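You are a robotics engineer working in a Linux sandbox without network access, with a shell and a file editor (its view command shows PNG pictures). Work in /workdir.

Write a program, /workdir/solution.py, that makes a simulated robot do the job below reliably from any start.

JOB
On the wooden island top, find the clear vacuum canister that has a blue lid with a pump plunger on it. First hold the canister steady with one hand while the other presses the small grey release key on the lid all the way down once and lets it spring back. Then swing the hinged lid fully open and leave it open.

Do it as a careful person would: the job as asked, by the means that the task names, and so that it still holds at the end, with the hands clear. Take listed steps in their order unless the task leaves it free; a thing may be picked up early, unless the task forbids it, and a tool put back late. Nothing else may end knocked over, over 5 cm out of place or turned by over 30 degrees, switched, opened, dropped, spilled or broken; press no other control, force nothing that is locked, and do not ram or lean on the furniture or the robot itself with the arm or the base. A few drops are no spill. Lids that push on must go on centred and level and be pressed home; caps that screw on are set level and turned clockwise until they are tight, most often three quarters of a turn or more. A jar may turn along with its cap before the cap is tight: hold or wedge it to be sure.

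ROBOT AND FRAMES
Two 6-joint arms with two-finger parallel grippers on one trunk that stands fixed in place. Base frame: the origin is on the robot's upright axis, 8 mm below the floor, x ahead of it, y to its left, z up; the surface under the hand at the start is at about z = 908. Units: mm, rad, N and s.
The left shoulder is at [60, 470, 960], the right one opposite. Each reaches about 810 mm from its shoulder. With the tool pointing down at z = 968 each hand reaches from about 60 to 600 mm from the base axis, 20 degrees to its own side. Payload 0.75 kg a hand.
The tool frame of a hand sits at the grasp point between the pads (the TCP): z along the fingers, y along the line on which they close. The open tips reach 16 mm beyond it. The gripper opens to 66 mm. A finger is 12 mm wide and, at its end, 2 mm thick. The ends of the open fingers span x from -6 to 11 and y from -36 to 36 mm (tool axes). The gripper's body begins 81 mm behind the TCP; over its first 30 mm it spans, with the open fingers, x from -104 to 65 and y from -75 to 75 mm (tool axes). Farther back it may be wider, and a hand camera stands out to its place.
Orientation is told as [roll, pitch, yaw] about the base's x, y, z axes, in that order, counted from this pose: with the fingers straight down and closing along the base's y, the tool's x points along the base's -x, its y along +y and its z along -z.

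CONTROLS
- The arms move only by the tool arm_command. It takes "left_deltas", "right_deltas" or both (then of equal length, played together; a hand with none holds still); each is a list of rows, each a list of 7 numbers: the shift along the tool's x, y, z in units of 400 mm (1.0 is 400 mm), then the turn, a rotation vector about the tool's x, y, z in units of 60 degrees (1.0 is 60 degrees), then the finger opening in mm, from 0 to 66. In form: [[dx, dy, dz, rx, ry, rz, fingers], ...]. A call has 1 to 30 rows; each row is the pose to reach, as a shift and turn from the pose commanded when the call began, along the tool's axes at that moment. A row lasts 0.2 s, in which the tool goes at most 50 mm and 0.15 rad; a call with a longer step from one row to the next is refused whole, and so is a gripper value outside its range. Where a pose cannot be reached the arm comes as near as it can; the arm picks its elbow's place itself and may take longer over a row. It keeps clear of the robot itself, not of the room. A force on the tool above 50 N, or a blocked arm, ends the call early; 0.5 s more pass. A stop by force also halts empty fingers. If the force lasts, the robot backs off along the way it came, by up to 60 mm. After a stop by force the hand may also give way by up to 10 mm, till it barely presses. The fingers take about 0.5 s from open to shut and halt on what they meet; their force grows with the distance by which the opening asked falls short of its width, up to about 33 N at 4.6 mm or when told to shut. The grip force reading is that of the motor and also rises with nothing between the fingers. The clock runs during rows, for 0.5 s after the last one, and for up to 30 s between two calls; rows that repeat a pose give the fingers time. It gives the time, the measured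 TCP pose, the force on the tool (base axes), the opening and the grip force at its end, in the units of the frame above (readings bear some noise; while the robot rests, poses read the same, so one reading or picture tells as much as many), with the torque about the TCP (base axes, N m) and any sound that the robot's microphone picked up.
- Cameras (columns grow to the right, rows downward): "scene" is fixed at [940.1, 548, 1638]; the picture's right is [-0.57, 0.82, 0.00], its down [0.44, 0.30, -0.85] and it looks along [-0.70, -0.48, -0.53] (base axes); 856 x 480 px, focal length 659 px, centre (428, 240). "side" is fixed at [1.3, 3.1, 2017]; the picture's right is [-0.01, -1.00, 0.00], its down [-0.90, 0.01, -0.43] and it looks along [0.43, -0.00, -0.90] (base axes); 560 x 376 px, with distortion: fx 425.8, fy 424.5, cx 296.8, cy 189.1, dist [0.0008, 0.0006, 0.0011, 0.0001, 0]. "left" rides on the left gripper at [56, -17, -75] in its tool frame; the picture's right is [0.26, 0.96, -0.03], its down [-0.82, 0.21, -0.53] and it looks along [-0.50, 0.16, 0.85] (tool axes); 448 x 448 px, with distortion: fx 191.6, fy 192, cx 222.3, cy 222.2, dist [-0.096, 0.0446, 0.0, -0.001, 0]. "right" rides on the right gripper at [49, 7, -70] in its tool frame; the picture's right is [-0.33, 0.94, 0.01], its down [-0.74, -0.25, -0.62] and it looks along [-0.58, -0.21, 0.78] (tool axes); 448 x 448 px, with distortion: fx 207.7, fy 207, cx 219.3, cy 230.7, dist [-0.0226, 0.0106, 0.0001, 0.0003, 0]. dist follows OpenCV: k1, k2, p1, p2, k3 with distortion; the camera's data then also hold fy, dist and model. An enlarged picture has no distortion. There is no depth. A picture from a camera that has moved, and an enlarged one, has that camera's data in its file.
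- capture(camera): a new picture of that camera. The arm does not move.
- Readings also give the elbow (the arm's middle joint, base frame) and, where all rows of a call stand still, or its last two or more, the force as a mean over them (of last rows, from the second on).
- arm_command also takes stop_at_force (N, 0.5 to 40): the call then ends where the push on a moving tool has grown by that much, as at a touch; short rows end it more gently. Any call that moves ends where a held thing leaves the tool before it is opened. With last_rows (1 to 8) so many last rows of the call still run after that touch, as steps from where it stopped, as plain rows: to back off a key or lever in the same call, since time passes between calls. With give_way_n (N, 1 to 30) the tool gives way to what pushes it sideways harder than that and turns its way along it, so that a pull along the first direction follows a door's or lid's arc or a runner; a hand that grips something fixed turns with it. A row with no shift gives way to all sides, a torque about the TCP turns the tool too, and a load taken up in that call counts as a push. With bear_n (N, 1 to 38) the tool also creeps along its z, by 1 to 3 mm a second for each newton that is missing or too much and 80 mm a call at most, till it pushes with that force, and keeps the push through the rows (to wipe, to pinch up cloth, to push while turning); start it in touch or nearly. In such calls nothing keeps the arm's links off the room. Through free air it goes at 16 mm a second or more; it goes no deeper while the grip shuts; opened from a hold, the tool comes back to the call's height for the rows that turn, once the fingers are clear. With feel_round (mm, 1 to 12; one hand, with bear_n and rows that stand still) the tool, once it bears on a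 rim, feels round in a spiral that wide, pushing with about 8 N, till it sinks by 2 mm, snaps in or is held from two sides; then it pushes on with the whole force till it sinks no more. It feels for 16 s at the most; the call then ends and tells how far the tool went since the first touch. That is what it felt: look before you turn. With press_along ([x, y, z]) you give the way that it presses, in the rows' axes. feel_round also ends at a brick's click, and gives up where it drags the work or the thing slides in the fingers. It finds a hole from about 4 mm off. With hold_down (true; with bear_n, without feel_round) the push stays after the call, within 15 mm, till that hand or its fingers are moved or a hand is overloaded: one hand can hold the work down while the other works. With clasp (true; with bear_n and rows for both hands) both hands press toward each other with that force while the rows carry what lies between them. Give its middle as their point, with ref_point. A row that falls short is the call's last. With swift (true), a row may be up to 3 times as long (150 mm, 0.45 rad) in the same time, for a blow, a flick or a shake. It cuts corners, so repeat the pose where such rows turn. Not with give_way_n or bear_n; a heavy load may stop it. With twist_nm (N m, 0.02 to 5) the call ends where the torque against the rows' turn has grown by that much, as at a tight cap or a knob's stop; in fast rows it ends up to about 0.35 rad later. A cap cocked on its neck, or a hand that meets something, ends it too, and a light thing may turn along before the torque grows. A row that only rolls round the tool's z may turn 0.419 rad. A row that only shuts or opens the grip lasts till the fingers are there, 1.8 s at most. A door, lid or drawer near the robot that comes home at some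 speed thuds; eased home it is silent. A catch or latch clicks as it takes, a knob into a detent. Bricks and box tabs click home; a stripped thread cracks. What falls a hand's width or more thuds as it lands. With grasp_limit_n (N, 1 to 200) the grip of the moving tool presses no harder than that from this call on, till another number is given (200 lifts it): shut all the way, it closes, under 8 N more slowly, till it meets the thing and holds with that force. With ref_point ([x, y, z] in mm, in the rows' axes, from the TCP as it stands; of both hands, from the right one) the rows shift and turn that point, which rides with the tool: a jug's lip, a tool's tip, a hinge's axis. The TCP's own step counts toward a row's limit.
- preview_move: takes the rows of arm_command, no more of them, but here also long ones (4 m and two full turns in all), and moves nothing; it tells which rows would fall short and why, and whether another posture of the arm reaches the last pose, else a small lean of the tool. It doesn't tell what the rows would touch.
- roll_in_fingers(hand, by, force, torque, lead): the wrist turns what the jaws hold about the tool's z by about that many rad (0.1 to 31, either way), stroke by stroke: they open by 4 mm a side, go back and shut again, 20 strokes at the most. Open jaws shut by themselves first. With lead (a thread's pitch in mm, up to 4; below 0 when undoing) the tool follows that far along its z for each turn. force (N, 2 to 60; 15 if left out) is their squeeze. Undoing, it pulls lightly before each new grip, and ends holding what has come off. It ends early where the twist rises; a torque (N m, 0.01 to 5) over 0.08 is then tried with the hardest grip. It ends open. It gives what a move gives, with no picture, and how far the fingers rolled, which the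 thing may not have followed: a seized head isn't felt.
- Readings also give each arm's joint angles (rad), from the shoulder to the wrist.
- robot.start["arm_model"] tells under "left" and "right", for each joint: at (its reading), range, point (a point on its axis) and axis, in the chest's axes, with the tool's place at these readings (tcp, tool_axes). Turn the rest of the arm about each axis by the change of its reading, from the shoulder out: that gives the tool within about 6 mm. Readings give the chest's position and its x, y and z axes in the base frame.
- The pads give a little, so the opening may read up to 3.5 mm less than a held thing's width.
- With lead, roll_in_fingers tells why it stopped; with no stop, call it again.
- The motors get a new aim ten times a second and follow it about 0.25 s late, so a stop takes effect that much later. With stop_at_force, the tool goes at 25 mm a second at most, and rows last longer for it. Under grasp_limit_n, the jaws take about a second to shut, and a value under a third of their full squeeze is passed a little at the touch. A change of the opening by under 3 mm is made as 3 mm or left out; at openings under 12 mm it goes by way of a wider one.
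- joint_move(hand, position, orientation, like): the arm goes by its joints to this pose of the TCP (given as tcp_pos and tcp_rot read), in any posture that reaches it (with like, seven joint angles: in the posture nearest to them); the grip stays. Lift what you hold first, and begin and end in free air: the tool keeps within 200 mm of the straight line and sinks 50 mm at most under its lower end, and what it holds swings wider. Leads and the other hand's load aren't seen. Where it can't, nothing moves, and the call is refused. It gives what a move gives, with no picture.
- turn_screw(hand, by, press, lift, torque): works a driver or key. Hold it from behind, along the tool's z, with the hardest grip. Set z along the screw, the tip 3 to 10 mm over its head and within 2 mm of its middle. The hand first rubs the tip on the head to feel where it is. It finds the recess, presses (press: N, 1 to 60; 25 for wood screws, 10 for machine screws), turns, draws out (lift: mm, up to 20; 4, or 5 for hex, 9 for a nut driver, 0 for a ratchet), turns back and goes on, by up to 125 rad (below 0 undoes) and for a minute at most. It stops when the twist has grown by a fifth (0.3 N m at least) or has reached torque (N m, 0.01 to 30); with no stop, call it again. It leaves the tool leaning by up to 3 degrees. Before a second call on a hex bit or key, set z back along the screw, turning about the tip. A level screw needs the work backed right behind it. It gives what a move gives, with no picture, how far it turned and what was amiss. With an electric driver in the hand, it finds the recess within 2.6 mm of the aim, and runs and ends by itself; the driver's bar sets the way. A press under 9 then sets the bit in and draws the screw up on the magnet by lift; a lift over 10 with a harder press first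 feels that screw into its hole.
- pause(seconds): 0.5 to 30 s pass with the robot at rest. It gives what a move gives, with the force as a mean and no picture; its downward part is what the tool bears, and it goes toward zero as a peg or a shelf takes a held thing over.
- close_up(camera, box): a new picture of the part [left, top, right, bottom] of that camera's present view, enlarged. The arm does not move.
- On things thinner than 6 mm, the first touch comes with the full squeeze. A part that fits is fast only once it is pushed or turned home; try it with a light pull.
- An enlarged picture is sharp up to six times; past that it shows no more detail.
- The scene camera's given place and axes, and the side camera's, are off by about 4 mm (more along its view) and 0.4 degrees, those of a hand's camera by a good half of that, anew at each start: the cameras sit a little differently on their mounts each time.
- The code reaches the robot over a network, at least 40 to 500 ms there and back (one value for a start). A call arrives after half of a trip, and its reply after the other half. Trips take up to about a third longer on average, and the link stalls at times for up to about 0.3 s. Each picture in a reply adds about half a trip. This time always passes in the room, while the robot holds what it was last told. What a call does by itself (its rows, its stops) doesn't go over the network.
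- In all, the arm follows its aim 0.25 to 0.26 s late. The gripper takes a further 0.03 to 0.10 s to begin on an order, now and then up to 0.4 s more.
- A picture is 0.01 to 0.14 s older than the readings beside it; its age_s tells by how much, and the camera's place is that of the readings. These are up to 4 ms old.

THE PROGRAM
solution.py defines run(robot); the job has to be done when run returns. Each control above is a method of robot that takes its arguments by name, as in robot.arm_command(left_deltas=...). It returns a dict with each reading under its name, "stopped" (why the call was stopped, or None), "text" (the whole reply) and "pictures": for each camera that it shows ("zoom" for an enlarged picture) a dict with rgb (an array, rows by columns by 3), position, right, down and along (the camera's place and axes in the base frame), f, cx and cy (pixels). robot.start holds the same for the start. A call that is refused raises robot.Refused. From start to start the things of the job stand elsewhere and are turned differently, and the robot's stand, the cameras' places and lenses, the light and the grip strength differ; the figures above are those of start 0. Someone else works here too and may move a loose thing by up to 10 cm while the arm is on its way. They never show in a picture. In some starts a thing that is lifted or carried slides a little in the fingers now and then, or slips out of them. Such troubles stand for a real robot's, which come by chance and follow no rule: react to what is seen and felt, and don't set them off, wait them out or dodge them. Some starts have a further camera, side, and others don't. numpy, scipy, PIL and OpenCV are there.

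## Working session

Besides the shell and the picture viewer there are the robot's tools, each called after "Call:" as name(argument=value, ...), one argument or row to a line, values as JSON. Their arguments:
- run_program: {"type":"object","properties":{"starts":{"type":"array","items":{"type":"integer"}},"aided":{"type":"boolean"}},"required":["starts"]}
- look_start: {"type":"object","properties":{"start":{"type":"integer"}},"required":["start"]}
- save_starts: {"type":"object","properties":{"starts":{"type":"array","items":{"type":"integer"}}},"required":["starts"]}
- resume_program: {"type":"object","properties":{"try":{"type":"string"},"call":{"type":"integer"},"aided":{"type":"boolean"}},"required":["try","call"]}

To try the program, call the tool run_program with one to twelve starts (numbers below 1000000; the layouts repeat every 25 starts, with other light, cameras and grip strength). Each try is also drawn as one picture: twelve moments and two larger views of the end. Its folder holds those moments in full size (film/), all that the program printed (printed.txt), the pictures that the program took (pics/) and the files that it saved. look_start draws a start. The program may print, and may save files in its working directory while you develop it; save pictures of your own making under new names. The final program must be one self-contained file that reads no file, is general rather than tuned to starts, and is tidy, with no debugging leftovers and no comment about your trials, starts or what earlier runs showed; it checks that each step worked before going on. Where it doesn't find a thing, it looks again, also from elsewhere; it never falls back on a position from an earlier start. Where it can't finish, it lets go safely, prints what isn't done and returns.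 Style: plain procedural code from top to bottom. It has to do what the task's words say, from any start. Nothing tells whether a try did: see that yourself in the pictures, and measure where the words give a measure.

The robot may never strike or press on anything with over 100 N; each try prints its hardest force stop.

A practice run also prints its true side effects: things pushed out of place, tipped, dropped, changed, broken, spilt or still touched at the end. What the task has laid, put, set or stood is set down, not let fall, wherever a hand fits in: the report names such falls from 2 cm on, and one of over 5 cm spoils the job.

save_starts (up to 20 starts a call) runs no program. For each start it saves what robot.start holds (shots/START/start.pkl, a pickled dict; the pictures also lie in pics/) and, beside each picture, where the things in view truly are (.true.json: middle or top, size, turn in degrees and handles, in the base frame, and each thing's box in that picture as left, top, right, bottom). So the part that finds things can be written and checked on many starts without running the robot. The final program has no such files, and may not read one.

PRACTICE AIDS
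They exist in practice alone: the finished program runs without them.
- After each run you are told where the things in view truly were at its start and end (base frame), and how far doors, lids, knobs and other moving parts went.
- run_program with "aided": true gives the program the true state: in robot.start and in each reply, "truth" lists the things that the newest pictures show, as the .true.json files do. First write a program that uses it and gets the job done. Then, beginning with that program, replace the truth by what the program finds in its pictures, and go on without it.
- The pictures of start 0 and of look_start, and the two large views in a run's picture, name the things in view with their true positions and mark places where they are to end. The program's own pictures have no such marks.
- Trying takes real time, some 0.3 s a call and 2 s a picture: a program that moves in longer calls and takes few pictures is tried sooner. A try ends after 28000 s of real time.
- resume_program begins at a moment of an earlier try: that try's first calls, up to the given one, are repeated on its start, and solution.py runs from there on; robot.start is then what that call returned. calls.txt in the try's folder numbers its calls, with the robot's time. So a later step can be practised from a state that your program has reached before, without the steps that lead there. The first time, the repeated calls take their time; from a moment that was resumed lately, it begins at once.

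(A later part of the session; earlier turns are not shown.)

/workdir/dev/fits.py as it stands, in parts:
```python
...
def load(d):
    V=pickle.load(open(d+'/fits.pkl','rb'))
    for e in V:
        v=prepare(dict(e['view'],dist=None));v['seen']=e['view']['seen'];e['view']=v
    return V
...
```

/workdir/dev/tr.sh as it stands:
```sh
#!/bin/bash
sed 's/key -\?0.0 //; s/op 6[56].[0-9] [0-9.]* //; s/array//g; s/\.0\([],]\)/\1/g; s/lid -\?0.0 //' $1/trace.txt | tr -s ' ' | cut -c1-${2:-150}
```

```bash
cd /workdir && dev/tr.sh runs/021_start20 170 | grep -n "" | awk -F: '{print}' | sed -n '/weigh_lip/,$p' | head -60
```

```text
77:## weigh_lip 6.0 [0.83, 0.72] ('true', 0.1, [463, -15, 944], -50, 4)
78:113.0 l lower<set_li 2 [-46.7 -70.1 86.3] [-45.8 -41.8 146. ] F [ -1 8 -11] lid 0.1 [463, -15, 945] -49.0 5 
79:114.0 l lower<set_li 1 [-45.3 -73. 90. ] [-44.9 -44.5 149.7] F [-2 12 -6] lid 0.1 [463, -16, 945] -49.0 6 
80:115.0 l lower<set_li 1 [-45.6 -74.3 89.6] [-45.8 -45.4 149.1] F [ 2 -5 0] lid 0.1 [462, -16, 945] -49.0 5 
81:117.0 l rise<clear_ 6 [-44.1 -77.3 110.1] [-44.4 -48.7 169.7] F [ 1 -3 -8] [461, -15, 939] -50.0 0 
82:119.0 l clear_ 6 [ -90.4 -116.8 176. ] [-91. -88.8 235.9] F [ 1 -2 -8] [461, -15, 939] -50.0 0 
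83:123.4 l swing_<clear_ 18 [-509.1 213.8 220.3] [-458.8 171.1 223.2] F [12 0 7] [461, -15, 939] -50.0 0 
84:## measure_lid [(([461.6, -18.6, 917.1]), -50.3), -0.61] [0.91, 0.99] ('true', -0, [461, -15, 939], -50, 0)
85:## plan_tap [1.21, (([ -7.5, -67. , 110.8]), -13.6), 'right'] [0.91, 0.99] ('true', -0, [461, -15, 939], -50, 0)
86:130.4 r swing_<come_n 25 [ -18.3 -123.6 146.1] [-18.7 -95.8 206.1] F [0 1 6] [461, -15, 939] -50.0 0 
87:131.4 r settle<come_n 1 [ -17.9 -123.8 140.8] [-18.2 -95.2 200.4] F [ 4 14 1] [461, -15, 939] -50.0 0 
88: sight right 14 0.85 E [ 6. -16.5 10. ] [-2.5 2.2 3.7]
89:134.2 r settle<come_n 8 [ 0.9 -97.2 75.2] [ 0.7 -69.6 135.3] F [-1 3 4] [461, -15, 939] -50.0 0 
90:135.2 r settle<come_n 1 [ 0.8 -97.7 70.4] [ 0.8 -70.1 130.4] F [2 1 6] [461, -15, 939] -50.0 0 
91: sight right 15 0.86 E [ 7.4 -22.4 14.8] [-1.9 3.2 4. ]
92:136.7 r settle<come_n 1 [ 0.2 -98.2 68. ] [ 0.3 -70. 127.8] F [ -4 -11 0] [461, -15, 939] -50.0 0 
93:138.0 r settle<reach_ 3 [ 0.2 -74.9 61.9] [ 0.1 -46.9 121.8] F [ -7 -12 2] [461, -15, 939] -50.0 0 
94:139.4 r settle<tap_li 3 [ -1.5 -69.2 34.4] [ -1.7 -40.9 94.2] F [-1 0 6] [464, -13, 939] -51.0 0 
95:140.7 r tap_li 2 [ -0.7 -68.7 34.5] [ -0.2 -40.5 94.2] F [-3 -4 -3] [464, -13, 939] -51.0 0 
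96:141.9 r tap_li 2 [ -0.7 -67.3 83.9] [ 0.5 -39.5 143.8] F [ 3 8 -1] [464, -12, 942] -51.0 2 
97:142.9 r lower<set_li 1 [ -0.7 -68.8 80.1] [ 0.5 -40.8 139.9] F [ 7 14 -5] [463, -13, 940] -51.0 1 
98:143.9 r lower<set_li 1 [ -0.9 -70.1 77.6] [ 0.4 -42.1 137.4] F [ 4 11 -3] [463, -13, 939] -51.0 0 
99:144.9 r lower<set_li 1 [ -1. -69.9 77.2] [ 0.2 -42.5 137.3] F [ 0 2 -1] [463, -13, 939] -51.0 0 
100:145.9 r lower<set_li 1 [ -0.4 -69.9 77.2] [ 0.8 -42.4 137.3] F [1 6 1] [463, -13, 939] -51.0 0 
101:146.9 r lower<set_li 1 [ -0.4 -70. 76.7] [ 1. -42.9 137. ] F [1 6 2] [463, -13, 939] -51.0 0 
102:147.8 r lower<set_li 1 [ -0.6 -69.6 77.1] [ 0.8 -42.8 137.6] F [0 2 3] [463, -12, 939] -51.0 0 
103:149.8 r rise<clear_ 6 [ -0.6 -69.9 79.1] [ 1.1 -41.3 138.7] F [ 1 2 -15] lid 0.1 [463, -13, 940] -52.0 0 
104:151.6 r rise<clear_ 5 [ -0.8 -70.4 98.8] [ 1. -41.5 158.2] F [ 3 2 -14] lid 0.1 [457, -17, 948] -52.0 8 
105:153.6 r clear_ 6 [ -18. -131.1 186.3] [ -16.4 -104.5 246.8] F [ 0 -1 -7] lid 10.5 [351, -77, 939] -64.0 0 
106:159.8 r swing_<clear_ 27 [ 271.9 -433.3 224. ] [ 220.3 -391.9 225.2] F [-1 0 -8] lid 2.6 [351, -77, 939] -64.0 0 
107:## measure_lid None [0.06, 0.03] ('true', 2.6, [351, -77, 939], -64, 0)
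108:## spot (([355. , -78.6, 911. ]), -63.6) [0.71, 0.74] ('true', 2.6, [351, -77, 939], -64, 0)
109:## measure_lid [(([353.2, -79.9, 917.6]), -63.8), 2.78] [0.9, 0.96] ('true', 2.6, [351, -77, 939], -64, 0)
110:## plan_lift [1.14, 'right', (0, 25, 15, 0, 15, 0)] [0.9, 0.96] ('true', 2.6, [351, -77, 939], -64, 0)
111:169.5 r swing_<come_n 23 [ -17.3 -124.9 151.2] [-18.4 -97.4 211.3] F [-2 2 7] lid 2.6 [351, -77, 939] -64.0 0 
112:170.6 r settle<come_n 1 [ -16.9 -124. 148.8] [-17.6 -96.3 208.9] F [-2 11 0] lid 2.6 [351, -77, 939] -64.0 0 
113: sight right 22 0.83 E [ 6.1 -15.8 8.1] [-2.9 2.3 2.1]
114:173.4 r settle<come_n 8 [ 0.3 -98.4 80. ] [ 0.8 -71.2 140.2] F [-2 2 6] lid 2.6 [351, -77, 939] -64.0 0 
115:174.4 r settle<come_n 1 [ 0.3 -98.1 76.5] [ 0.6 -70.6 136.6] F [-2 -6 3] lid 2.6 [351, -77, 939] -64.0 0 
116: sight right 23 0.8 E [ 6. -18.9 12.9] [-2.5 4.3 2.6]
117:175.9 r settle<come_n 1 [ -0. -97.3 76.5] [ -0.3 -70. 136.7] F [-2 11 0] lid 2.6 [351, -77, 939] -64.0 0 
118:177.0 r settle<reach_ 2 [ 0.3 -75.7 69.5] [ 0.4 -48. 129.5] F [ -3 -12 1] lid 2.6 [351, -77, 939] -64.0 0 
119:178.0 r settle<swing_ 1 [ -0.9 -69.7 71.3] [ -0.3 -41.4 131. ] F [ -5 -13 0] lid 2.6 [353, -76, 939] -64.0 0 
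120:179.0 r settle<swing_ 1 [ -0.4 -68.2 74.2] [ -0.8 -40.2 134.1] F [-4 -8 -3] lid 2.6 [355, -75, 939] -64.0 0 
121:181.6 r carry_<swing_ 9 [ -0.1 -55. 132.2] [ -0.4 -30.8 193.7] F [-1 0 -9] lid 21.9 [356, -75, 939] -64.0 0 
122:## measure_lid [(([356.8, -70.3, 900.6]), -64.3), 21.29] [0.96, 0.93] ('true', 21.9, [356, -75, 939], -64, 0)
123:188.2 r carry_<swing_ 24 [ 0.3 68. 213.3] [ 0.6 80.2 278.3] F [ -5 -12 -3] lid 96.3 [356, -75, 939] -64.0 0 
124:## measure_lid [(([357.5, -77.1, 911.4]), -64.1), 96.34] [0.33, 0.77] ('true', 96.3, [356, -75, 939], -64, 0)
125:190.5 r carry_<swing_ 3 [ -0.9 78.8 204.7] [ -0.8 90.6 269.7] F [ -9 -14 -2] lid 100.0 [359, -72, 939] -65.0 0 
126:191.8 r carry_<swing_ 3 [ -0.3 53.9 194.9] [ -0.3 68.1 259.5] F [ 7 16 1] lid 100.0 [359, -72, 939] -65.0 0 
127:193.8 r clear_ 6 [-16.7 -8.5 255.3] [-16.9 5.4 319.9] F [ 2 0 -7] lid 100.0 [359, -72, 939] -65.0 0 
128:199.8 r swing_<clear_ 26 [ 355.5 -237.8 224.6] [ 295.9 -209.3 226.1] F [ 0 1 -8] lid 100.0 [359, -72, 939] -65.0 0 
129:## measure_lid [(([360.9, -74.9, 912.9]), -64.4), 99.64] [0.82, 0.95] ('true', 100, [359, -72, 939], -65, 0)
```

```bash
cd /workdir && dev/tr.sh runs/021_start24 170 | grep -n "" | sed -n '/weigh_lip/,$p' | grep -v "come_n\|sight" | head -34; echo; dev/tr.sh runs/021_start26 170 | grep -n "" | sed -n '/weigh_lip/,$p' | grep -v "come_n\|sight\|swing_<clear" | head -75
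```

```text
86:## weigh_lip 7.55 [0.83, 0.8] ('true', 0.1, [486, -47, 936], 176, 4)
87:103.2 l lower<set_li 2 [ 45.4 -69.2 86.4] [ 44.2 -40. 145.6] F [ 8 -9 -4] lid 0.1 [487, -46, 936] 175.0 4 
88:104.0 l lower<set_li 1 [ 45.3 -71.1 84.6] [ 44.2 -42. 143.8] F [ 8 -8 -3] lid 0.1 [487, -45, 936] 174.0 3 
89:104.8 l lower<set_li 1 [ 44.7 -72.8 80.5] [ 43.5 -43.5 139.6] F [ 9 -5 -2] [487, -44, 934] 174.0 2 
90:105.6 l lower<set_li 1 [ 45.1 -71.3 81.1] [ 44.2 -42.3 140.4] F [ 9 -4 -1] [487, -45, 934] 175.0 2 
91:106.4 l lower<set_li 1 [ 45.4 -70.6 81.1] [ 44.6 -41.6 140.4] F [ 5 -2 0] [487, -46, 934] 175.0 2 
92:107.2 l lower<set_li 1 [ 45.6 -70.7 80. ] [ 45.1 -41.9 139.4] F [ 5 -2 0] [487, -46, 934] 175.0 2 
93:108.0 l lower<set_li 1 [ 45.7 -70.2 80. ] [ 45.4 -41.6 139.4] F [5 0 1] [487, -47, 933] 175.0 1 
94:109.6 l rise<clear_ 5 [ 46.8 -69.3 84.2] [ 45.6 -39.6 143.1] F [ 0 -2 -15] lid 0.1 [486, -46, 935] 175.0 3 
95:111.2 l rise<clear_ 5 [ 46.6 -69. 104. ] [ 45.3 -39.3 162.9] F [ 2 -1 -15] lid 0.1 [484, -41, 944] 172.0 12 
96:113.0 l clear_ 6 [ 64.9 -127.4 192.5] [ 64.9 -99.3 252.2] F [ 0 -1 -9] [487, 60, 932] 148.0 0 
97:117.2 l swing_<clear_ 18 [ 219.9 -542.5 239.2] [ 216. -476.6 240.5] F [ 3 -2 -3] [487, 60, 932] 148.0 0 
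98:## measure_lid None [0.02, 0.07] ('true', -0, [487, 60, 932], 148, 0)
99:## spot (([478.2, 61.3, 913.1]), 148.0) [0.87, 0.95] ('true', -0, [487, 60, 932], 148, 0)
100:## measure_lid [(([478.3, 61.4, 913.9]), 148.0), -0.25] [0.94, 0.96] ('true', -0, [487, 60, 932], 148, 0)
101:## plan_tap [2.74, (([ 50. , -69.2, 111.8]), 27.6), 'left'] [0.94, 0.96] ('true', -0, [487, 60, 932], 148, 0)
109:129.3 l settle<reach_ 3 [ 44.4 -78.5 56.9] [ 43.4 -50.9 116.8] F [17 -4 -4] [487, 60, 932] 148.0 0 
110:130.1 l settle<reach_ 1 [ 45.7 -74.7 59.9] [ 45.6 -46.9 119.7] F [17 -4 -4] [487, 60, 932] 148.0 0 
111:131.3 l settle<tap_li 3 [ 42.9 -69.9 44.2] [ 44. -41.8 103.9] F [4 1 6] [487, 60, 932] 148.0 0 
112:132.1 l settle<tap_li 1 [ 44.5 -69.3 39.8] [ 45.3 -41.5 99.7] F [0 2 8] key 0.1 [487, 60, 932] 148.0 0 
113:132.9 l settle<tap_li 1 [ 44.7 -69.7 39. ] [ 44.9 -42.1 98.9] F [-13 3 6] key 0.8 [487, 60, 932] 148.0 0 
114:133.8 l settle<tap_li 1 [ 44.8 -69.5 37.3] [ 44.8 -42.2 97.4] F [ 6 0 12] key 2.1 [487, 60, 932] 148.0 0 {'heard': 'click'}
115:134.8 l tap_li 2 [ 44.9 -69.5 38.4] [ 44.7 -42.1 98.5] F [-3 0 2] key 1.3 [487, 60, 932] 148.0 0 
116:135.8 l tap_li 2 [ 46.2 -70.2 77.2] [ 46.3 -41.2 136.4] F [10 -1 2] [487, 61, 932] 148.0 0 
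117:136.6 l lower<set_li 1 [ 45.1 -70.3 78.4] [ 45.3 -41.2 137.6] F [-17 5 -4] lid 0.1 [487, 61, 932] 148.0 0 
118:137.4 l lower<set_li 1 [ 45.8 -70.5 77.4] [ 46.6 -41.1 136.5] F [ 3 -2 2] [487, 61, 932] 148.0 0 
119:138.2 l lower<set_li 1 [ 45.1 -70.9 77.1] [ 46.3 -41.4 136.2] F [-6 2 0] [487, 61, 932] 148.0 0 
120:139.1 l lower<set_li 1 [ 44.5 -71.4 77. ] [ 45.9 -42. 136.1] F [ 3 -1 5] [488, 61, 932] 148.0 0 
121:139.9 l lower<set_li 1 [ 44.5 -71.6 74.1] [ 45.7 -42.3 133.2] F [2 0 5] [488, 61, 932] 148.0 0 
122:140.7 l lower<set_li 1 [ 45. -71.6 71. ] [ 46.3 -42.2 130.1] F [ 3 -1 6] [488, 61, 932] 148.0 0 
123:141.5 l lower<set_li 1 [ 44.4 -71.7 68.3] [ 45.6 -42.4 127.4] F [ 4 -1 5] [488, 61, 932] 148.0 0 
124:142.2 l lower<set_li 1 [ 44.1 -71.6 65.4] [ 45.4 -42.3 124.5] F [4 0 5] [488, 61, 932] 148.0 0 
125:143.1 l lower<set_li 1 [ 44.4 -71.3 63.2] [ 45.7 -42. 122.3] F [ 3 -2 5] [488, 61, 932] 148.0 0 
126:144.4 l set_li<tap_li 4 [ 45.7 -91. 61.8] [ 46.9 -61.6 120.9] F [-16 2 0] [488, 61, 932] 148.0 0 

81:## weigh_lip 6.2 [0.81, 0.87] ('true', 0, [441, -51, 948], -170, 4)
82:92.8 l lower<set_li 1 [ 45.9 -68.1 83.5] [ 45.3 -38.1 142.2] F [ 15 -18 -8] [441, -50, 948] -170.0 4 
83:93.6 l lower<set_li 1 [ 45.5 -69.3 82. ] [ 44.8 -39.5 140.8] F [ 14 -16 -6] [441, -50, 947] -170.0 4 
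84:94.4 l lower<set_li 1 [ 44.8 -70.4 80.9] [ 44.3 -40.8 139.7] F [ 9 -10 -3] [442, -49, 946] -171.0 3 
85:95.1 l lower<set_li 1 [ 44.3 -69.9 81.1] [ 43.7 -40.6 140.2] F [ 9 -7 -2] [442, -50, 946] -171.0 3 
86:95.9 l lower<set_li 1 [ 44.5 -70.2 80. ] [ 44.2 -41.1 139.1] F [ 8 -4 -1] [442, -50, 946] -171.0 2 
87:96.6 l lower<set_li 1 [ 44.8 -69.8 79.7] [ 44.4 -40.9 138.9] F [ 6 -4 2] [442, -50, 946] -170.0 2 
88:97.4 l lower<set_li 1 [ 44.9 -69.8 78.6] [ 44.8 -41.1 138. ] F [ 4 -2 2] [442, -50, 945] -170.0 2 
89:99.2 l rise<clear_ 6 [ 44.8 -69.8 82.7] [ 44.5 -39.5 141.3] F [ 1 -2 -16] [442, -50, 947] -171.0 4 
90:100.9 l rise<clear_ 5 [ 45.6 -69.9 103. ] [ 45.4 -39.6 161.6] F [ 0 -2 -16] [437, -44, 957] -174.0 13 
91:102.7 l clear_ 6 [ 45.1 -130.9 191.7] [ 45. -102.5 251.2] F [-2 -1 -9] [422, 39, 943] 166.0 0 
93:## measure_lid None [0.02, 0.06] ('true', -0, [422, 39, 943], 166, 0)
94:## spot (([411.4, 36.7, 918.7]), 166.1) [0.83, 0.94] ('true', -0, [422, 39, 943], 166, 0)
95:## measure_lid [(([411.4, 36.7, 919.8]), 166.0), -0.44] [0.85, 0.97] ('true', -0, [422, 39, 943], 166, 0)
96:## plan_tap [1.76, (([ 45.8, -68.7, 111.6]), 13.6), 'left'] [0.85, 0.97] ('true', -0, [422, 39, 943], 166, 0)
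106:120.1 l settle<reach_ 3 [ 43.7 -75.4 66.5] [ 44.4 -47.7 126.3] F [-12 8 1] [422, 39, 943] 166.0 0 
107:120.9 l settle<reach_ 1 [ 44.7 -74.5 62.7] [ 44.9 -46.9 122.5] F [4 0 6] [422, 39, 943] 166.0 0 
108:122.0 l settle<tap_li 3 [ 44.7 -68.8 36.7] [ 44.8 -41.1 96.4] F [4 1 7] key 1.7 [422, 39, 943] 166.0 0 
109:123.0 l tap_li 2 [ 45.2 -68.7 35.9] [ 44.8 -41. 95.7] F [ 0 1 -5] key 2.2 [422, 39, 943] 166.0 0 {'heard': 'click'}
110:124.0 l tap_li 2 [ 47.8 -69.4 83.8] [ 48.3 -40.7 143.1] F [ 9 -5 -2] [420, 42, 947] 166.0 4 
111:124.8 l lower<set_li 1 [ 46.2 -68.7 86.4] [ 47.1 -40.1 145.7] F [-16 7 -6] [421, 42, 948] 165.0 5 
112:125.6 l lower<set_li 1 [ 43.9 -70.9 83.2] [ 45.6 -42.2 142.5] F [-12 5 -3] [423, 42, 947] 164.0 4 
113:126.3 l lower<set_li 1 [ 42.1 -71.1 81.8] [ 43.8 -42.7 141.2] F [3 2 3] [424, 41, 946] 164.0 3 
114:127.1 l lower<set_li 1 [ 43.4 -70.6 80. ] [ 44.9 -42.1 139.4] F [5 0 2] [423, 41, 946] 165.0 2 
115:127.8 l lower<set_li 1 [ 43.9 -69.7 77.3] [ 45.6 -41.3 136.7] F [4 2 3] [423, 40, 944] 165.0 1 
116:128.6 l lower<set_li 1 [ 43.8 -69.2 74.5] [ 45.7 -40.9 134. ] F [1 1 3] [423, 38, 943] 165.0 0 
117:129.4 l lower<set_li 1 [ 43.9 -69.2 74. ] [ 46.1 -41.1 133.6] F [ 5 -2 5] [423, 38, 943] 165.0 0 
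118:130.1 l lower<set_li 1 [ 44.5 -69.3 72.3] [ 46.4 -41.3 131.9] F [3 0 6] [423, 38, 943] 165.0 0 
119:130.9 l lower<set_li 1 [ 45.2 -69.6 69.8] [ 47.1 -41.6 129.4] F [3 0 7] [423, 38, 943] 165.0 0 
120:131.6 l lower<set_li 1 [ 44.8 -69.2 66.4] [ 46.5 -41.3 126. ] F [-2 2 4] [423, 38, 943] 165.0 0 
121:132.4 l lower<set_li 1 [ 43.4 -69.1 63.8] [ 45.4 -41.2 123.4] F [3 0 6] [423, 38, 943] 165.0 0 
122:133.8 l set_li<tap_li 4 [ 43.2 -88.1 58.6] [ 44.9 -60.1 118.2] F [12 -7 -2] [423, 38, 943] 165.0 0 
123:135.5 l clear_ 6 [ 61.4 -146.3 127.2] [ 62.9 -118.6 187. ] F [-1 -1 -9] [423, 38, 943] 165.0 0 
125:## measure_lid [(([413.2, 36.2, 919.4]), 165.3), -0.37] [0.86, 0.97] ('true', -0, [423, 38, 943], 165, 0)
126:## plan_tap [1.79, (([ 45.8, -68.7, 111.6]), 13.6), 'left'] [0.86, 0.97] ('true', -0, [423, 38, 943], 165, 0)
134:149.4 l settle<reach_ 2 [ 45.1 -75.8 60.9] [ 45. -47.8 120.6] F [-13 8 1] [423, 38, 943] 165.0 0 
135:150.6 l settle<tap_li 3 [ 43.2 -67.8 38.3] [ 43.8 -40.1 98.1] F [5 2 6] key 0.5 [423, 38, 943] 165.0 0 
136:151.4 l settle<tap_li 1 [ 44.3 -67.9 35.7] [ 44.1 -40.2 95.4] F [ 2 -3 6] key 2.9 [423, 38, 943] 165.0 0 {'heard': 'click'}
137:152.3 l tap_li 2 [ 44.8 -67.9 35.3] [ 44.3 -40.2 95.1] F [-3 0 -4] key 3.0 [423, 38, 943] 165.0 0 
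138:153.3 l tap_li 2 [ 47.4 -68.1 82.5] [ 49.2 -39.8 142. ] F [ 2 -1 3] [422, 42, 947] 166.0 3 
139:154.0 l lower<set_li 1 [ 46.2 -70.3 77.3] [ 47.2 -42.3 136.9] F [-16 7 -6] [423, 42, 944] 166.0 1 
140:154.8 l lower<set_li 1 [ 43.3 -71.2 75.1] [ 44.5 -43. 134.6] F [-13 8 -3] [425, 42, 943] 165.0 0 
141:155.6 l lower<set_li 1 [ 41.8 -70.7 74.4] [ 43.7 -42.6 134. ] F [3 0 5] [426, 41, 943] 164.0 0 
142:156.3 l lower<set_li 1 [ 43.7 -68.5 73.5] [ 45.5 -40.9 133.3] F [ 7 -2 3] [426, 41, 943] 164.0 0 
143:157.1 l lower<set_li 1 [ 44.3 -68.8 72.5] [ 46.5 -41.3 132.4] F [4 0 6] [426, 41, 943] 164.0 0 
144:157.8 l lower<set_li 1 [ 44.1 -68.5 69.6] [ 46.4 -41.1 129.5] F [2 0 6] [426, 41, 943] 164.0 0 
145:158.6 l lower<set_li 1 [ 43.7 -68.5 66.7] [ 45.9 -41.1 126.6] F [5 0 6] [426, 41, 943] 164.0 0 
146:159.4 l lower<set_li 1 [ 43.2 -69.1 64. ] [ 45.2 -41.4 123.7] F [4 0 6] [426, 41, 943] 164.0 0 
147:160.9 l set_li<tap_li 5 [ 45. -86.7 58.8] [ 46.7 -59. 118.6] F [11 -6 -2] [426, 41, 943] 164.0 0 
148:162.7 l clear_ 6 [ 60.9 -144.9 126.5] [ 62.4 -117.4 186.4] F [-1 -1 -9] [426, 41, 943] 164.0 0 
150:## measure_lid [(([415.4, 38.7, 919.8]), 164.3), -0.41] [0.87, 0.97] ('true', -0, [426, 41, 943], 164, 0)
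151:## plan_tap [1.82, (([ 45.8, -68.7, 111.6]), 13.6), 'left'] [0.87, 0.97] ('true', -0, [426, 41, 943], 164, 0)
159:176.6 l settle<reach_ 2 [ 44.9 -75. 64. ] [ 45.3 -47.2 123.7] F [4 0 6] [426, 41, 943] 164.0 0 
160:177.8 l settle<tap_li 3 [ 44.3 -69.1 36.7] [ 44.6 -41.1 96.3] F [4 2 7] key 1.5 [426, 41, 943] 164.0 0 
161:178.8 l tap_li 2 [ 45.4 -68.3 36.4] [ 45.4 -40.5 96.2] F [-5 2 -4] key 1.7 [426, 41, 943] 164.0 0 {'heard': 'click'}
162:179.7 l tap_li 2 [ 39. -66.5 74.9] [ 41. -37.8 134.1] F [3 1 2] [427, 42, 944] 166.0 1 
163:180.7 l lower<set_li 2 [ 43.8 -66.7 67.2] [ 45.2 -38.4 126.7] F [15 -8 -3] [427, 41, 943] 166.0 0 
164:181.4 l lower<set_li 1 [ 46.2 -68.5 63.4] [ 47.3 -40.3 122.9] F [10 -6 0] [427, 41, 943] 166.0 0 
165:182.8 l set_li<tap_li 4 [ 48.5 -90.4 63.9] [ 50.2 -62.3 123.4] F [15 -8 -3] [427, 41, 943] 166.0 0 
166:184.6 l clear_ 6 [ 66.3 -147. 134.6] [ 68.1 -119.1 194.3] F [ -1 -2 -10] [427, 41, 943] 166.0 0 
168:## measure_lid [(([417.2, 39.3, 920. ]), 166.0), -0.42] [0.85, 0.97] ('true', -0, [427, 41, 943], 166, 0)
169:## plan_tap [1.76, (([ 45.8, -68.7, 111.6]), 13.6), 'left'] [0.85, 0.97] ('true', -0, [427, 41, 943], 166, 0)
177:198.7 l settle<reach_ 3 [ 44.4 -76.1 59.9] [ 44. -48. 119.5] F [-4 3 3] [427, 41, 943] 166.0 0 
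178:199.9 l settle<tap_li 3 [ 43.6 -68.4 38.7] [ 43.8 -40.5 98.4] F [4 1 6] [427, 41, 943] 166.0 0 
179:200.6 l settle<tap_li 1 [ 45.3 -68.1 36.5] [ 45.4 -40.7 96.5] F [ 1 -3 7] key 1.4 [427, 41, 943] 166.0 0 
180:201.6 l tap_li 2 [ 46. -68.5 36.1] [ 46.1 -41. 96.1] F [-6 0 -4] key 1.7 [427, 41, 943] 166.0 0 
181:202.6 l tap_li 2 [ 46.9 -71.9 71.5] [ 49.3 -44.1 131.2] F [ 4 -1 6] [427, 44, 943] 167.0 0 
182:203.3 l lower<set_li 1 [ 42.5 -69.4 68.2] [ 44.4 -41.8 128. ] F [-12 8 0] [427, 44, 943] 167.0 0 
183:204.1 l lower<set_li 1 [ 42.6 -69.1 67.7] [ 44.5 -41.7 127.6] F [3 0 5] [427, 44, 943] 167.0 0 
184:204.8 l lower<set_li 1 [ 42.7 -67.8 64.4] [ 44.5 -40.4 124.4] F [2 0 6] [427, 44, 943] 167.0 0 
185:206.2 l set_li<tap_li 4 [ 42.7 -85.6 60.2] [ 44.1 -57.9 120. ] F [14 -8 -3] [427, 44, 943] 167.0 0 
186:208.1 l clear_ 6 [ 59.8 -142.9 128.9] [ 61.4 -115.5 188.9] F [ 0 -1 -9] [427, 44, 943] 167.0 0 
188:## measure_lid [(([416.9, 42.3, 919.9]), 166.6), -0.41] [0.87, 0.97] ('true', -0, [427, 44, 943], 167, 0)
189:## plan_lift [1.43, 'left', (45, 25, -15, 0, 0, 0)] [0.87, 0.97] ('true', -0, [427, 44, 943], 167, 0)
196:221.8 l settle<reach_ 3 [ 44.5 -75.2 58.3] [ 44.7 -47.3 118. ] F [-9 6 1] [427, 44, 943] 167.0 0 
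```

```bash
cd /workdir && ls dev; ls runs | sed 's/_start/ /' | awk '{a[$1]=a[$1]" "$2} END{for(k in a) print k":"a[k]}' | sort; grep -l "pin" runs/*/trace.txt | tr '\n' ' '; grep -n -A16 "^def pin_poses\|^def pin_down\|^def pin" dev/main_v2.py | head -70
```

```text
draw.py
e1.py
e10.py
e2.py
e3.py
e4.py
e5.py
e6.py
e7.py
e8.py
e9.py
ed.py
find.py
fits.py
lib0.py
main.py
main_v1.py
main_v2.py
main_v3.py
meas.py
show.py
summ.py
t1.py
t2.py
t3.py
t4.py
tpath.py
tplan.py
tr.sh
trace.py
vis.py
003: 2 21 3 5
004: 0 5 8
005: 2
006: 0
007: 13 17 8
008: 8
009: 8
010: 0 13 17 2 3 5
011: 0
012: 0
013: 13 5
014: 3
015: 0 13 5 8
016: 0 1 13 4 6 7 8 9
017: 8
018: 10 11 12 14 15 33
019: 11 15
020: 12 14 15 18
021: 16 19 20 22 23 24 26 39 43 46
runs/012_start0/trace.txt 421:def pin_poses():
422-    """Poses that bear on the lid beside its hinge and leave it room to rise, each with its own cost."""
423-    for along in (-48, 48):
424-        for cost, tool in fingertip_on((along, 54, LID_TOP)):
425-            yield cost + crowding(tool, 25), tool
426-
427-
428-def lift_ways():
429-    """The ways to set the lower finger under the lid's lip, each with its own cost."""
430-    for along, slope, lean, flip in product((-45, 0, 45), (15, 25, 35), range(-60, 61, 15), (0, 180)):
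431-        yield over(abs(lean), 10, 65) + over(slope, 20, 40) + over(abs(along), 0, 90), (along, slope, lean, flip, 0, 0)
432-
433-
434-def lift_pose(way, angle):
435-    """The tool pose in the canister's frame at which the lower finger carries the lid's lip at this angle."""
436-    along, slope, lean, flip, levelling, swivel = way
437-    share = np.clip(angle / FULLY_OPEN, 0, 1)
```

```bash
cd /workdir && for d in runs/01[5-9]_* runs/02*; do [ -f $d/trace.txt ] && echo "$d weigh: $(grep '^## weigh' $d/trace.txt | awk '{print $3}' | tr '\n' ' ') taps: $(grep -c '^## plan_tap' $d/trace.txt)"; done; python3 - <<'E'
import json,glob
for s in range(25):
    t=json.load(open(glob.glob(f'shots/{s}/pics/*scene.true.json')[0]))
    t=t if isinstance(t,list) else t.get('things',t)
    c=[x for x in t if x['name']=='vacuum canister'][0]
    print(s,c['centre'][:2],c['yaw'],end=' | ')
E
```

```text
runs/015_start0 weigh:  taps: 0
runs/015_start13 weigh:  taps: 0
runs/015_start5 weigh:  taps: 0
runs/015_start8 weigh:  taps: 0
runs/016_start0 weigh:  taps: 0
runs/016_start1 weigh:  taps: 0
runs/016_start13 weigh:  taps: 0
runs/016_start4 weigh:  taps: 0
runs/016_start6 weigh:  taps: 0
runs/016_start7 weigh:  taps: 0
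runs/016_start8 weigh:  taps: 0
runs/016_start9 weigh:  taps: 0
runs/017_start8 weigh:  taps: 0
runs/018_start10 weigh: 1.25  taps: 0
runs/018_start11 weigh: 1.45  taps: 0
runs/018_start12 weigh: 5.0 5.5 5.2 5.4 4.85 5.8 5.65  taps: 1
runs/018_start14 weigh:  taps: 0
runs/018_start15 weigh: -0.35 1.55  taps: 0
runs/018_start33 weigh: 5.75  taps: 2
runs/019_start11 weigh:  taps: 0
runs/019_start15 weigh:  taps: 0
runs/020_start12 weigh: 6.75  taps: 1
runs/020_start14 weigh: 7.3  taps: 1
runs/020_start15 weigh: 6.35  taps: 1
runs/020_start18 weigh: 0.45  taps: 0
runs/021_start16 weigh: 0.75  taps: 0
runs/021_start19 weigh: 5.8  taps: 2
runs/021_start20 weigh: 6.0  taps: 1
runs/021_start22 weigh: 3.9  taps: 0
runs/021_start23 weigh: 1.25  taps: 0
runs/021_start24 weigh: 7.55  taps: 3
runs/021_start26 weigh: 6.2 6.1 5.95  taps: 10
runs/021_start39 weigh: 1.45  taps: 0
runs/021_start43 weigh: 5.2  taps: 2
runs/021_start46 weigh: 6.4  taps: 0
0 [474.0, 55.0] -157.0 | 1 [442.0, -52.0] -169.0 | 2 [516.0, 55.0] -121.0 | 3 [481.0, 16.0] -117.0 | 4 [500.0, 36.0] -174.0 | 5 [501.0, 32.0] -32.0 | 6 [466.0, 83.0] -159.0 | 7 [470.0, -106.0] 154.0 | 8 [474.0, -54.0] 171.0 | 9 [436.0, -33.0] -29.0 | 10 [515.0, 23.0] -161.0 | 11 [478.0, 18.0] -55.0 | 12 [475.0, -59.0] 25.0 | 13 [449.0, -8.0] 11.0 | 14 [396.0, 74.0] 46.0 | 15 [476.0, -13.0] -25.0 | 16 [453.0, 112.0] 158.0 | 17 [448.0, 14.0] -5.0 | 18 [529.0, 207.0] 13.0 | 19 [530.0, 14.0] -138.0 | 20 [460.0, -18.0] -50.0 | 21 [451.0, -51.0] 21.0 | 22 [500.0, -73.0] -139.0 | 23 [523.0, 35.0] -159.0 | 24 [485.0, -60.0] 179.0 | 
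```

```bash
cd /workdir && for s in 22 46 19 43 24; do echo "== $s"; dev/tr.sh runs/021_start$s 150 | grep -n "" | sed -n '/## weigh_lip/,$p' | grep "## weigh\|## plan\| tap_li \|## meas\|rise<" | cut -c1-140 | head -16; done; for f in dev/e7.py dev/e8.py dev/e9.py dev/e10.py; do echo "== $f"; head -c 900 $f; done
```

```text
== 22
89:## weigh_lip 3.9 [0.75, 0.68] ('true', 8.6, [499, -74, 930], -140, 0)
108:## measure_lid [(([499.8, -66.7, 902. ]), -139.5), 2.13] [0.91, 0.97] ('true', 2.5, [499, -74, 930], -140, 0)
109:## plan_lift [1.32, 'right', (45, 25, -45, 0, 0, 0)] [0.91, 0.97] ('true', 2.5, [499, -74, 930], -140, 0)
121:## measure_lid [(([499.8, -66.7, 900.5]), -139.5), 24.58] [0.83, 0.91] ('true', 24.7, [499, -74, 930], -140, 0)
123:## measure_lid [(([500.4, -69.4, 894.4]), -139.3), 89.83] [0.52, 0.92] ('true', 89.7, [499, -74, 930], -140, 0)
128:## measure_lid [(([499.6, -68.6, 898.3]), -138.6), 100.1] [0.33, 0.98] ('true', 100, [499, -75, 930], -139, 0)
== 46
90:## weigh_lip 6.4 [0.86, 0.95] ('true', 0.2, [455, -50, 950], 20, 3)
96:103.7 r rise<clear_ 6 [-44. -70.8 96.2] [-43.6 -42.5 155.9] F [ -2 0 -10] lid 8.1 [455, -53, 947] 20.0 0 
99:## measure_lid [(([448.4, -66.3, 916.1]), 19.7), 2.09] [0.99, 0.99] ('true', 2.6, [455, -53, 947], 20, 0)
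100:## plan_lift [1.6, 'right', (-45, 25, 30, 180, 0, 0)] [0.99, 0.99] ('true', 2.6, [455, -53, 947], 20, 0)
116:## measure_lid [(([453.9, -57.7, 922.5]), 20.2), 23.96] [0.88, 0.9] ('true', 24.3, [455, -53, 947], 20, 0)
118:## measure_lid [(([455. , -56.6, 918.1]), 20.3), 93.56] [0.31, 0.79] ('true', 93.3, [455, -53, 947], 20, 0)
123:## measure_lid [(([453.6, -58.4, 923.8]), 19.4), 100.05] [0.93, 0.98] ('true', 100, [454, -53, 947], 19, 0)
== 19
81:## weigh_lip 5.8 [0.77, 0.77] ('true', 0, [527, 14, 939], -139, 5)
85:119.0 r rise<clear_ 6 [ 45.1 -74.2 105.9] [ 44.2 -45.9 165.5] F [ 0 -4 -12] [529, 11, 946] -140.0 12 
88:## measure_lid [(([521.1, 10.1, 906.3]), -137.0), -0.03] [0.75, 0.99] ('true', -0, [529, 9, 933], -137, 0)
89:## plan_tap [1.59, (([-52.5, -67. , 110.8]), -13.6), 'left'] [0.75, 0.99] ('true', -0, [529, 9, 933], -137, 0)
98:142.7 l tap_li 2 [-44.1 -68.9 35.2] [-44.1 -41. 94.8] F [-8 3 -4] [529, 9, 933] -137.0 0 
99:143.9 l tap_li 2 [-44.9 -67.1 83.8] [-44. -39.5 143.7] F [ 9 -3 -2] [529, 11, 937] -136.0 3 
105:151.2 l rise<clear_ 6 [-45.9 -70.1 80.8] [-44.9 -41.7 140.4] F [ 0 -1 -15] [528, 14, 935] -136.0 2 
106:153.0 l rise<clear_ 5 [-45.8 -70.1 100.4] [-44.7 -41.7 160. ] F [ -1 -3 -14] [526, 19, 944] -134.0 10 
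109:## measure_lid [(([516.4, 28.9, 907.3]), -134.5), -0.05] [0.82, 0.99] ('true', -0, [525, 28, 933], -134, 0)
110:## plan_tap [1.63, (([-52.5, -67. , 110.8]), -13.6), 'left'] [0.82, 0.99] ('true', -0, [525, 28, 933], -134, 0)
121:179.5 l tap_li 2 [-45.1 -68.9 34.7] [-44.9 -40.6 94.1] F [-7 4 -5] [525, 28, 933] -134.0 0 
122:180.8 l tap_li 2 [-45.4 -66.3 92.1] [-43.9 -40. 152.5] F [4 0 4] lid 6.8 [525, 28, 933] -134.0 0 
135:## measure_lid [(([516.5, 29.1, 907.1]), -134.5), 2.69] [0.72, 0.92] ('true', 2.6, [525, 28, 933], -134, 0)
136:## plan_lift [2.45, 'right', (45, 25, -45, 0, 0, 0)] [0.72, 0.92] ('true', 2.6, [525, 28, 933], -134, 0)
149:## measure_lid [(([519.5, 29.1, 902. ]), -134.6), 24.83] [0.69, 0.82] ('true', 25.1, [525, 28, 933], -134, 0)
151:## measure_lid [(([511.1, 40.7, 909. ]), -133.6), 92.63] [0.93, 0.62] ('true', 92.6, [525, 28, 933], -134, 0)
== 43
99:## weigh_lip 5.2 [0.93, 0.77] ('true', 0.1, [528, 209, 938], 13, 3)
107:141.6 l rise<clear_ 6 [-47.6 -71.1 86.1] [-46.3 -35.4 141.6] F [ -3 8 -11] lid 0.1 [526, 204, 941] 13.0 5 
110:## measure_lid [(([494.2, 173.6, 910.6]), 3.8), -0.47] [0.81, 0.98] ('true', -0, [501, 177, 935], 4, 0)
111:## plan_tap [1.79, (([-45.8, -68.7, 111.6]), 166.4), 'right'] [0.81, 0.98] ('true', -0, [501, 177, 935], 4, 0)
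122:166.4 r tap_li 2 [-45. -68.6 39.7] [-45.3 -40.6 99.5] F [-10 -12 -3] [501, 177, 935] 4.0 0 
123:167.7 r tap_li 2 [-45.2 -66.2 74.9] [-45. -37.4 134.3] F [11 10 -1] [501, 180, 936] 3.0 1 
136:## measure_lid [(([493.9, 175.2, 911.9]), 3.0), -0.5] [0.86, 0.98] ('true', -0, [501, 180, 935], 3, 0)
137:## plan_tap [1.82, (([-45.8, -68.7, 111.6]), 166.4), 'right'] [0.86, 0.98] ('true', -0, [501, 180, 935], 3, 0)
146:203.2 r tap_li 2 [-46. -68.3 34.1] [-45.6 -40.1 93.8] F [ -9 -11 -2] [501, 180, 935] 3.0 0 
147:204.5 r tap_li 2 [-45.5 -64.2 81.9] [-45.9 -36.4 141.7] F [10 11 3] lid 3.9 [500, 181, 935] 2.0 0 
157:215.7 r rise<clear_ 6 [-45.4 -68.9 72.4] [-46.4 -41. 132.2] F [-2 -2 -8] lid 2.6 [500, 181, 935] 2.0 0 
158:217.5 r rise<clear_ 5 [-46.3 -69.2 83.5] [-46.8 -40.8 143.1] F [ 0 1 -10] lid 4.0 [500, 181, 935] 2.0 0 
161:## measure_lid [(([492.7, 176.6, 912.9]), 2.3), 2.02] [0.84, 0.98] ('true', 2.6, [500, 181, 935], 2, 0)
162:## plan_lift [3.06, 'left', (-45, 25, 60, 180, 0, 20)] [0.84, 0.98] ('true', 2.6, [500, 181, 935], 2, 0)
173:## measure_lid [(([493.3, 177.5, 909. ]), 2.3), 24.04] [0.8, 0.91] ('true', 24.1, [500, 181, 935], 2, 0)
175:## measure_lid [(([506.1, 160.4, 908.7]), 1.9), 91.19] [0.88, 0.77] ('true', 91.9, [500, 181, 935], 2, 0)
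== 24
86:## weigh_lip 7.55 [0.83, 0.8] ('true', 0.1, [486, -47, 936], 176, 4)
94:109.6 l rise<clear_ 5 [ 46.8 -69.3 84.2] [ 45.6 -39.6 143.1] F [ 0 -2 -15] lid 0.1 [486, -46, 935] 175.0 3 
95:111.2 l rise<clear_ 5 [ 46.6 -69. 104. ] [ 45.3 -39.3 162.9] F [ 2 -1 -15] lid 0.1 [484, -41, 944] 172.0 12 
98:## measure_lid None [0.02, 0.07] ('true', -0, [487, 60, 932], 148, 0)
100:## measure_lid [(([478.3, 61.4, 913.9]), 148.0), -0.25] [0.94, 0.96] ('true', -0, [487, 60, 932], 148, 0)
101:## plan_tap [2.74, (([ 50. , -69.2, 111.8]), 27.6), 'left'] [0.94, 0.96] ('true', -0, [487, 60, 932], 148, 0)
115:134.8 l tap_li 2 [ 44.9 -69.5 38.4] [ 44.7 -42.1 98.5] F [-3 0 2] key 1.3 [487, 60, 932] 148.0 0 
116:135.8 l tap_li 2 [ 46.2 -70.2 77.2] [ 46.3 -41.2 136.4] F [10 -1 2] [487, 61, 932] 148.0 0 
129:## measure_lid [(([481. , 57.8, 906.9]), 147.9), 0.29] [0.95, 0.94] ('true', -0, [488, 61, 932], 148, 0)
130:## plan_tap [2.74, (([ 50. , -69.2, 111.8]), 27.6), 'left'] [0.95, 0.94] ('true', -0, [488, 61, 932], 148, 0)
145:166.8 l tap_li 2 [ 44.5 -69.4 37.6] [ 44.1 -41.9 97.6] F [-2 1 2] key 1.7 [488, 60, 932] 148.0 0 
146:167.8 l tap_li 2 [ 47.3 -72. 77.2] [ 47.5 -42.3 136.1] F [3 0 3] [488, 62, 932] 148.0 0 
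155:## measure_lid [(([479.6, 63. , 913. ]), 147.9), -0.21] [0.96, 0.97] ('true', -0, [488, 62, 932], 148, 0)
156:## plan_tap [2.74, (([ 50. , -69.2, 111.8]), 27.6), 'left'] [0.96, 0.97] ('true', -0, [488, 62, 932], 148, 0)
171:196.1 l tap_li 2 [ 44.6 -70. 38. ] [ 44.3 -42.7 98.1] F [-1 2 3] key 1.9 [488, 62, 932] 148.0 0 
172:197.2 l tap_li 2 [ 45.4 -66.3 84.9] [ 48.2 -38.5 142.5] F [ 2 3 17] op 64.0 0.1 lid 3.4 [489, 62, 932] 148.0 0 
== dev/e7.py

def run(robot):
    rig = set_up(robot)
    canister = spot(rig, rig['fixed'])
    _, hand, way = plan_lift(rig, canister)
    rig['opening'][hand] = LIFT_OPENING
    first = lift_pose(way, 0)
    come_near(rig, hand, canister, first, shift(0, -30, -5) @ first)
    settle(rig, hand, canister @ shift(0, -8, -14) @ first)
    settle(rig, hand, canister @ shift(0, 0, -8) @ first, 1.5)
    for _ in range(30):
        sink(rig, hand, -3)
        if miss(rig, hand, canister @ first)[2] < -15: break
== dev/e8.py

def run(robot):
    rig = set_up(robot)
    canister = spot(rig, rig['fixed'])
    _, hand, way = plan_lift(rig, canister)
    rig['opening'][hand] = LIFT_OPENING
    first = lift_pose(way, 0)
    come_near(rig, hand, canister, first, shift(0, -30, -5) @ first)
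    settle(rig, hand, canister @ shift(0, -8, -14) @ first)
    for rows in ((25, 49), (49,), (70, 50), (100, 45), (140, 30)):
        settle(rig, hand, canister @ shift(0, 0, -36) @ first, 1.5)
        for _ in range(10):
            if sink(rig, hand, -4) < -2: break
        before = reading(rig, hand)
        _log('stroke', rows)
        send(rig, hand, [inv(before) @ shift(0, 0, z) @ before for z in rows], swift=rows[0] > 50)
        lid = [t for t in rig['now']['truth'] if t['name'] == 'vacuum canister lid'][0]['now']
        if lid > 1: break
    settle(rig, hand, canister @ shift(0, 0, -10) @ first, 1.5)
    sink(rig, hand== dev/e9.py

PRY_OPENING = 40


def pry_pose(along, slope, side, roll):
    """The tool pose with one fingertip on the front wall and the other, beside it, just under the lip."""
    height = 58 - PRY_OPENING * np.sin(np.radians(roll))
    return (shift(along, WALL_Y, height) @ turn('YZX', (side * roll, side * 5, -90 - slope))
            @ shift(-side * (PRY_OPENING / 2 + 1), 0, 0) @ turn('z', -90) @ shift(-TIP_X - TIP_HALF_WIDTH, 0, -TIP_Z))


def run(robot):
    rig = set_up(robot)
    canister = spot(rig, rig['fixed'])
    plans = []
    for along in (-40, 0, 40):
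        braces = [(over(-t[2, 2], 0.5, 0.85) + over(t[1, 2], -0.7, 0), t) for c, t in fingertip_on((along, 78, 68))]
        pries = [(over(slope, 28, 42), pry_pose(along, slope, side, roll)) for slope, side, roll in product((32, 38), (-1, 1), (5, 20))
                 if abs(along - side * PRY_OPENING) < 60]
        plans.append((*pla== dev/e10.py

def joints_for(rig, hand, tool):
    waist, radius, height, *wrist = posture(rig, hand, tool)
    span = np.hypot(radius, height)
    up = np.arctan2(height, radius) + np.arccos((span ** 2 + UPPER_ARM ** 2 - FOREARM ** 2) / (2 * span * UPPER_ARM))
    elbow = np.arccos((span ** 2 - UPPER_ARM ** 2 - FOREARM ** 2) / (2 * FOREARM * UPPER_ARM))
    return np.r_[waist, np.degrees([up, elbow]), wrist]

def fk(rig, hand, q):
    return (shift(*rig['shoulder'][hand]) @ turn('ZY', (q[0], -q[1])) @ shift(UPPER_ARM, 0, 0) @ turn('y', q[2]) @ shift(FOREARM, 0, 0)
            @ turn('y', 90) @ turn('ZYZ', q[3:]) @ shift(0, 0, WRIST_TO_TCP))

_send0 = send
def send(rig, hand, steps, **o):
    _send0(rig, hand, steps, **o)
    rig['aim'][hand] = rig['aim'][hand] @ steps[-1]

def run(robot):
    rig = set_up(robot); rig['aim'] = dict(rig['home'])
    hand = 'left'
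    for goal in (shift(330, 250, 1080)
```

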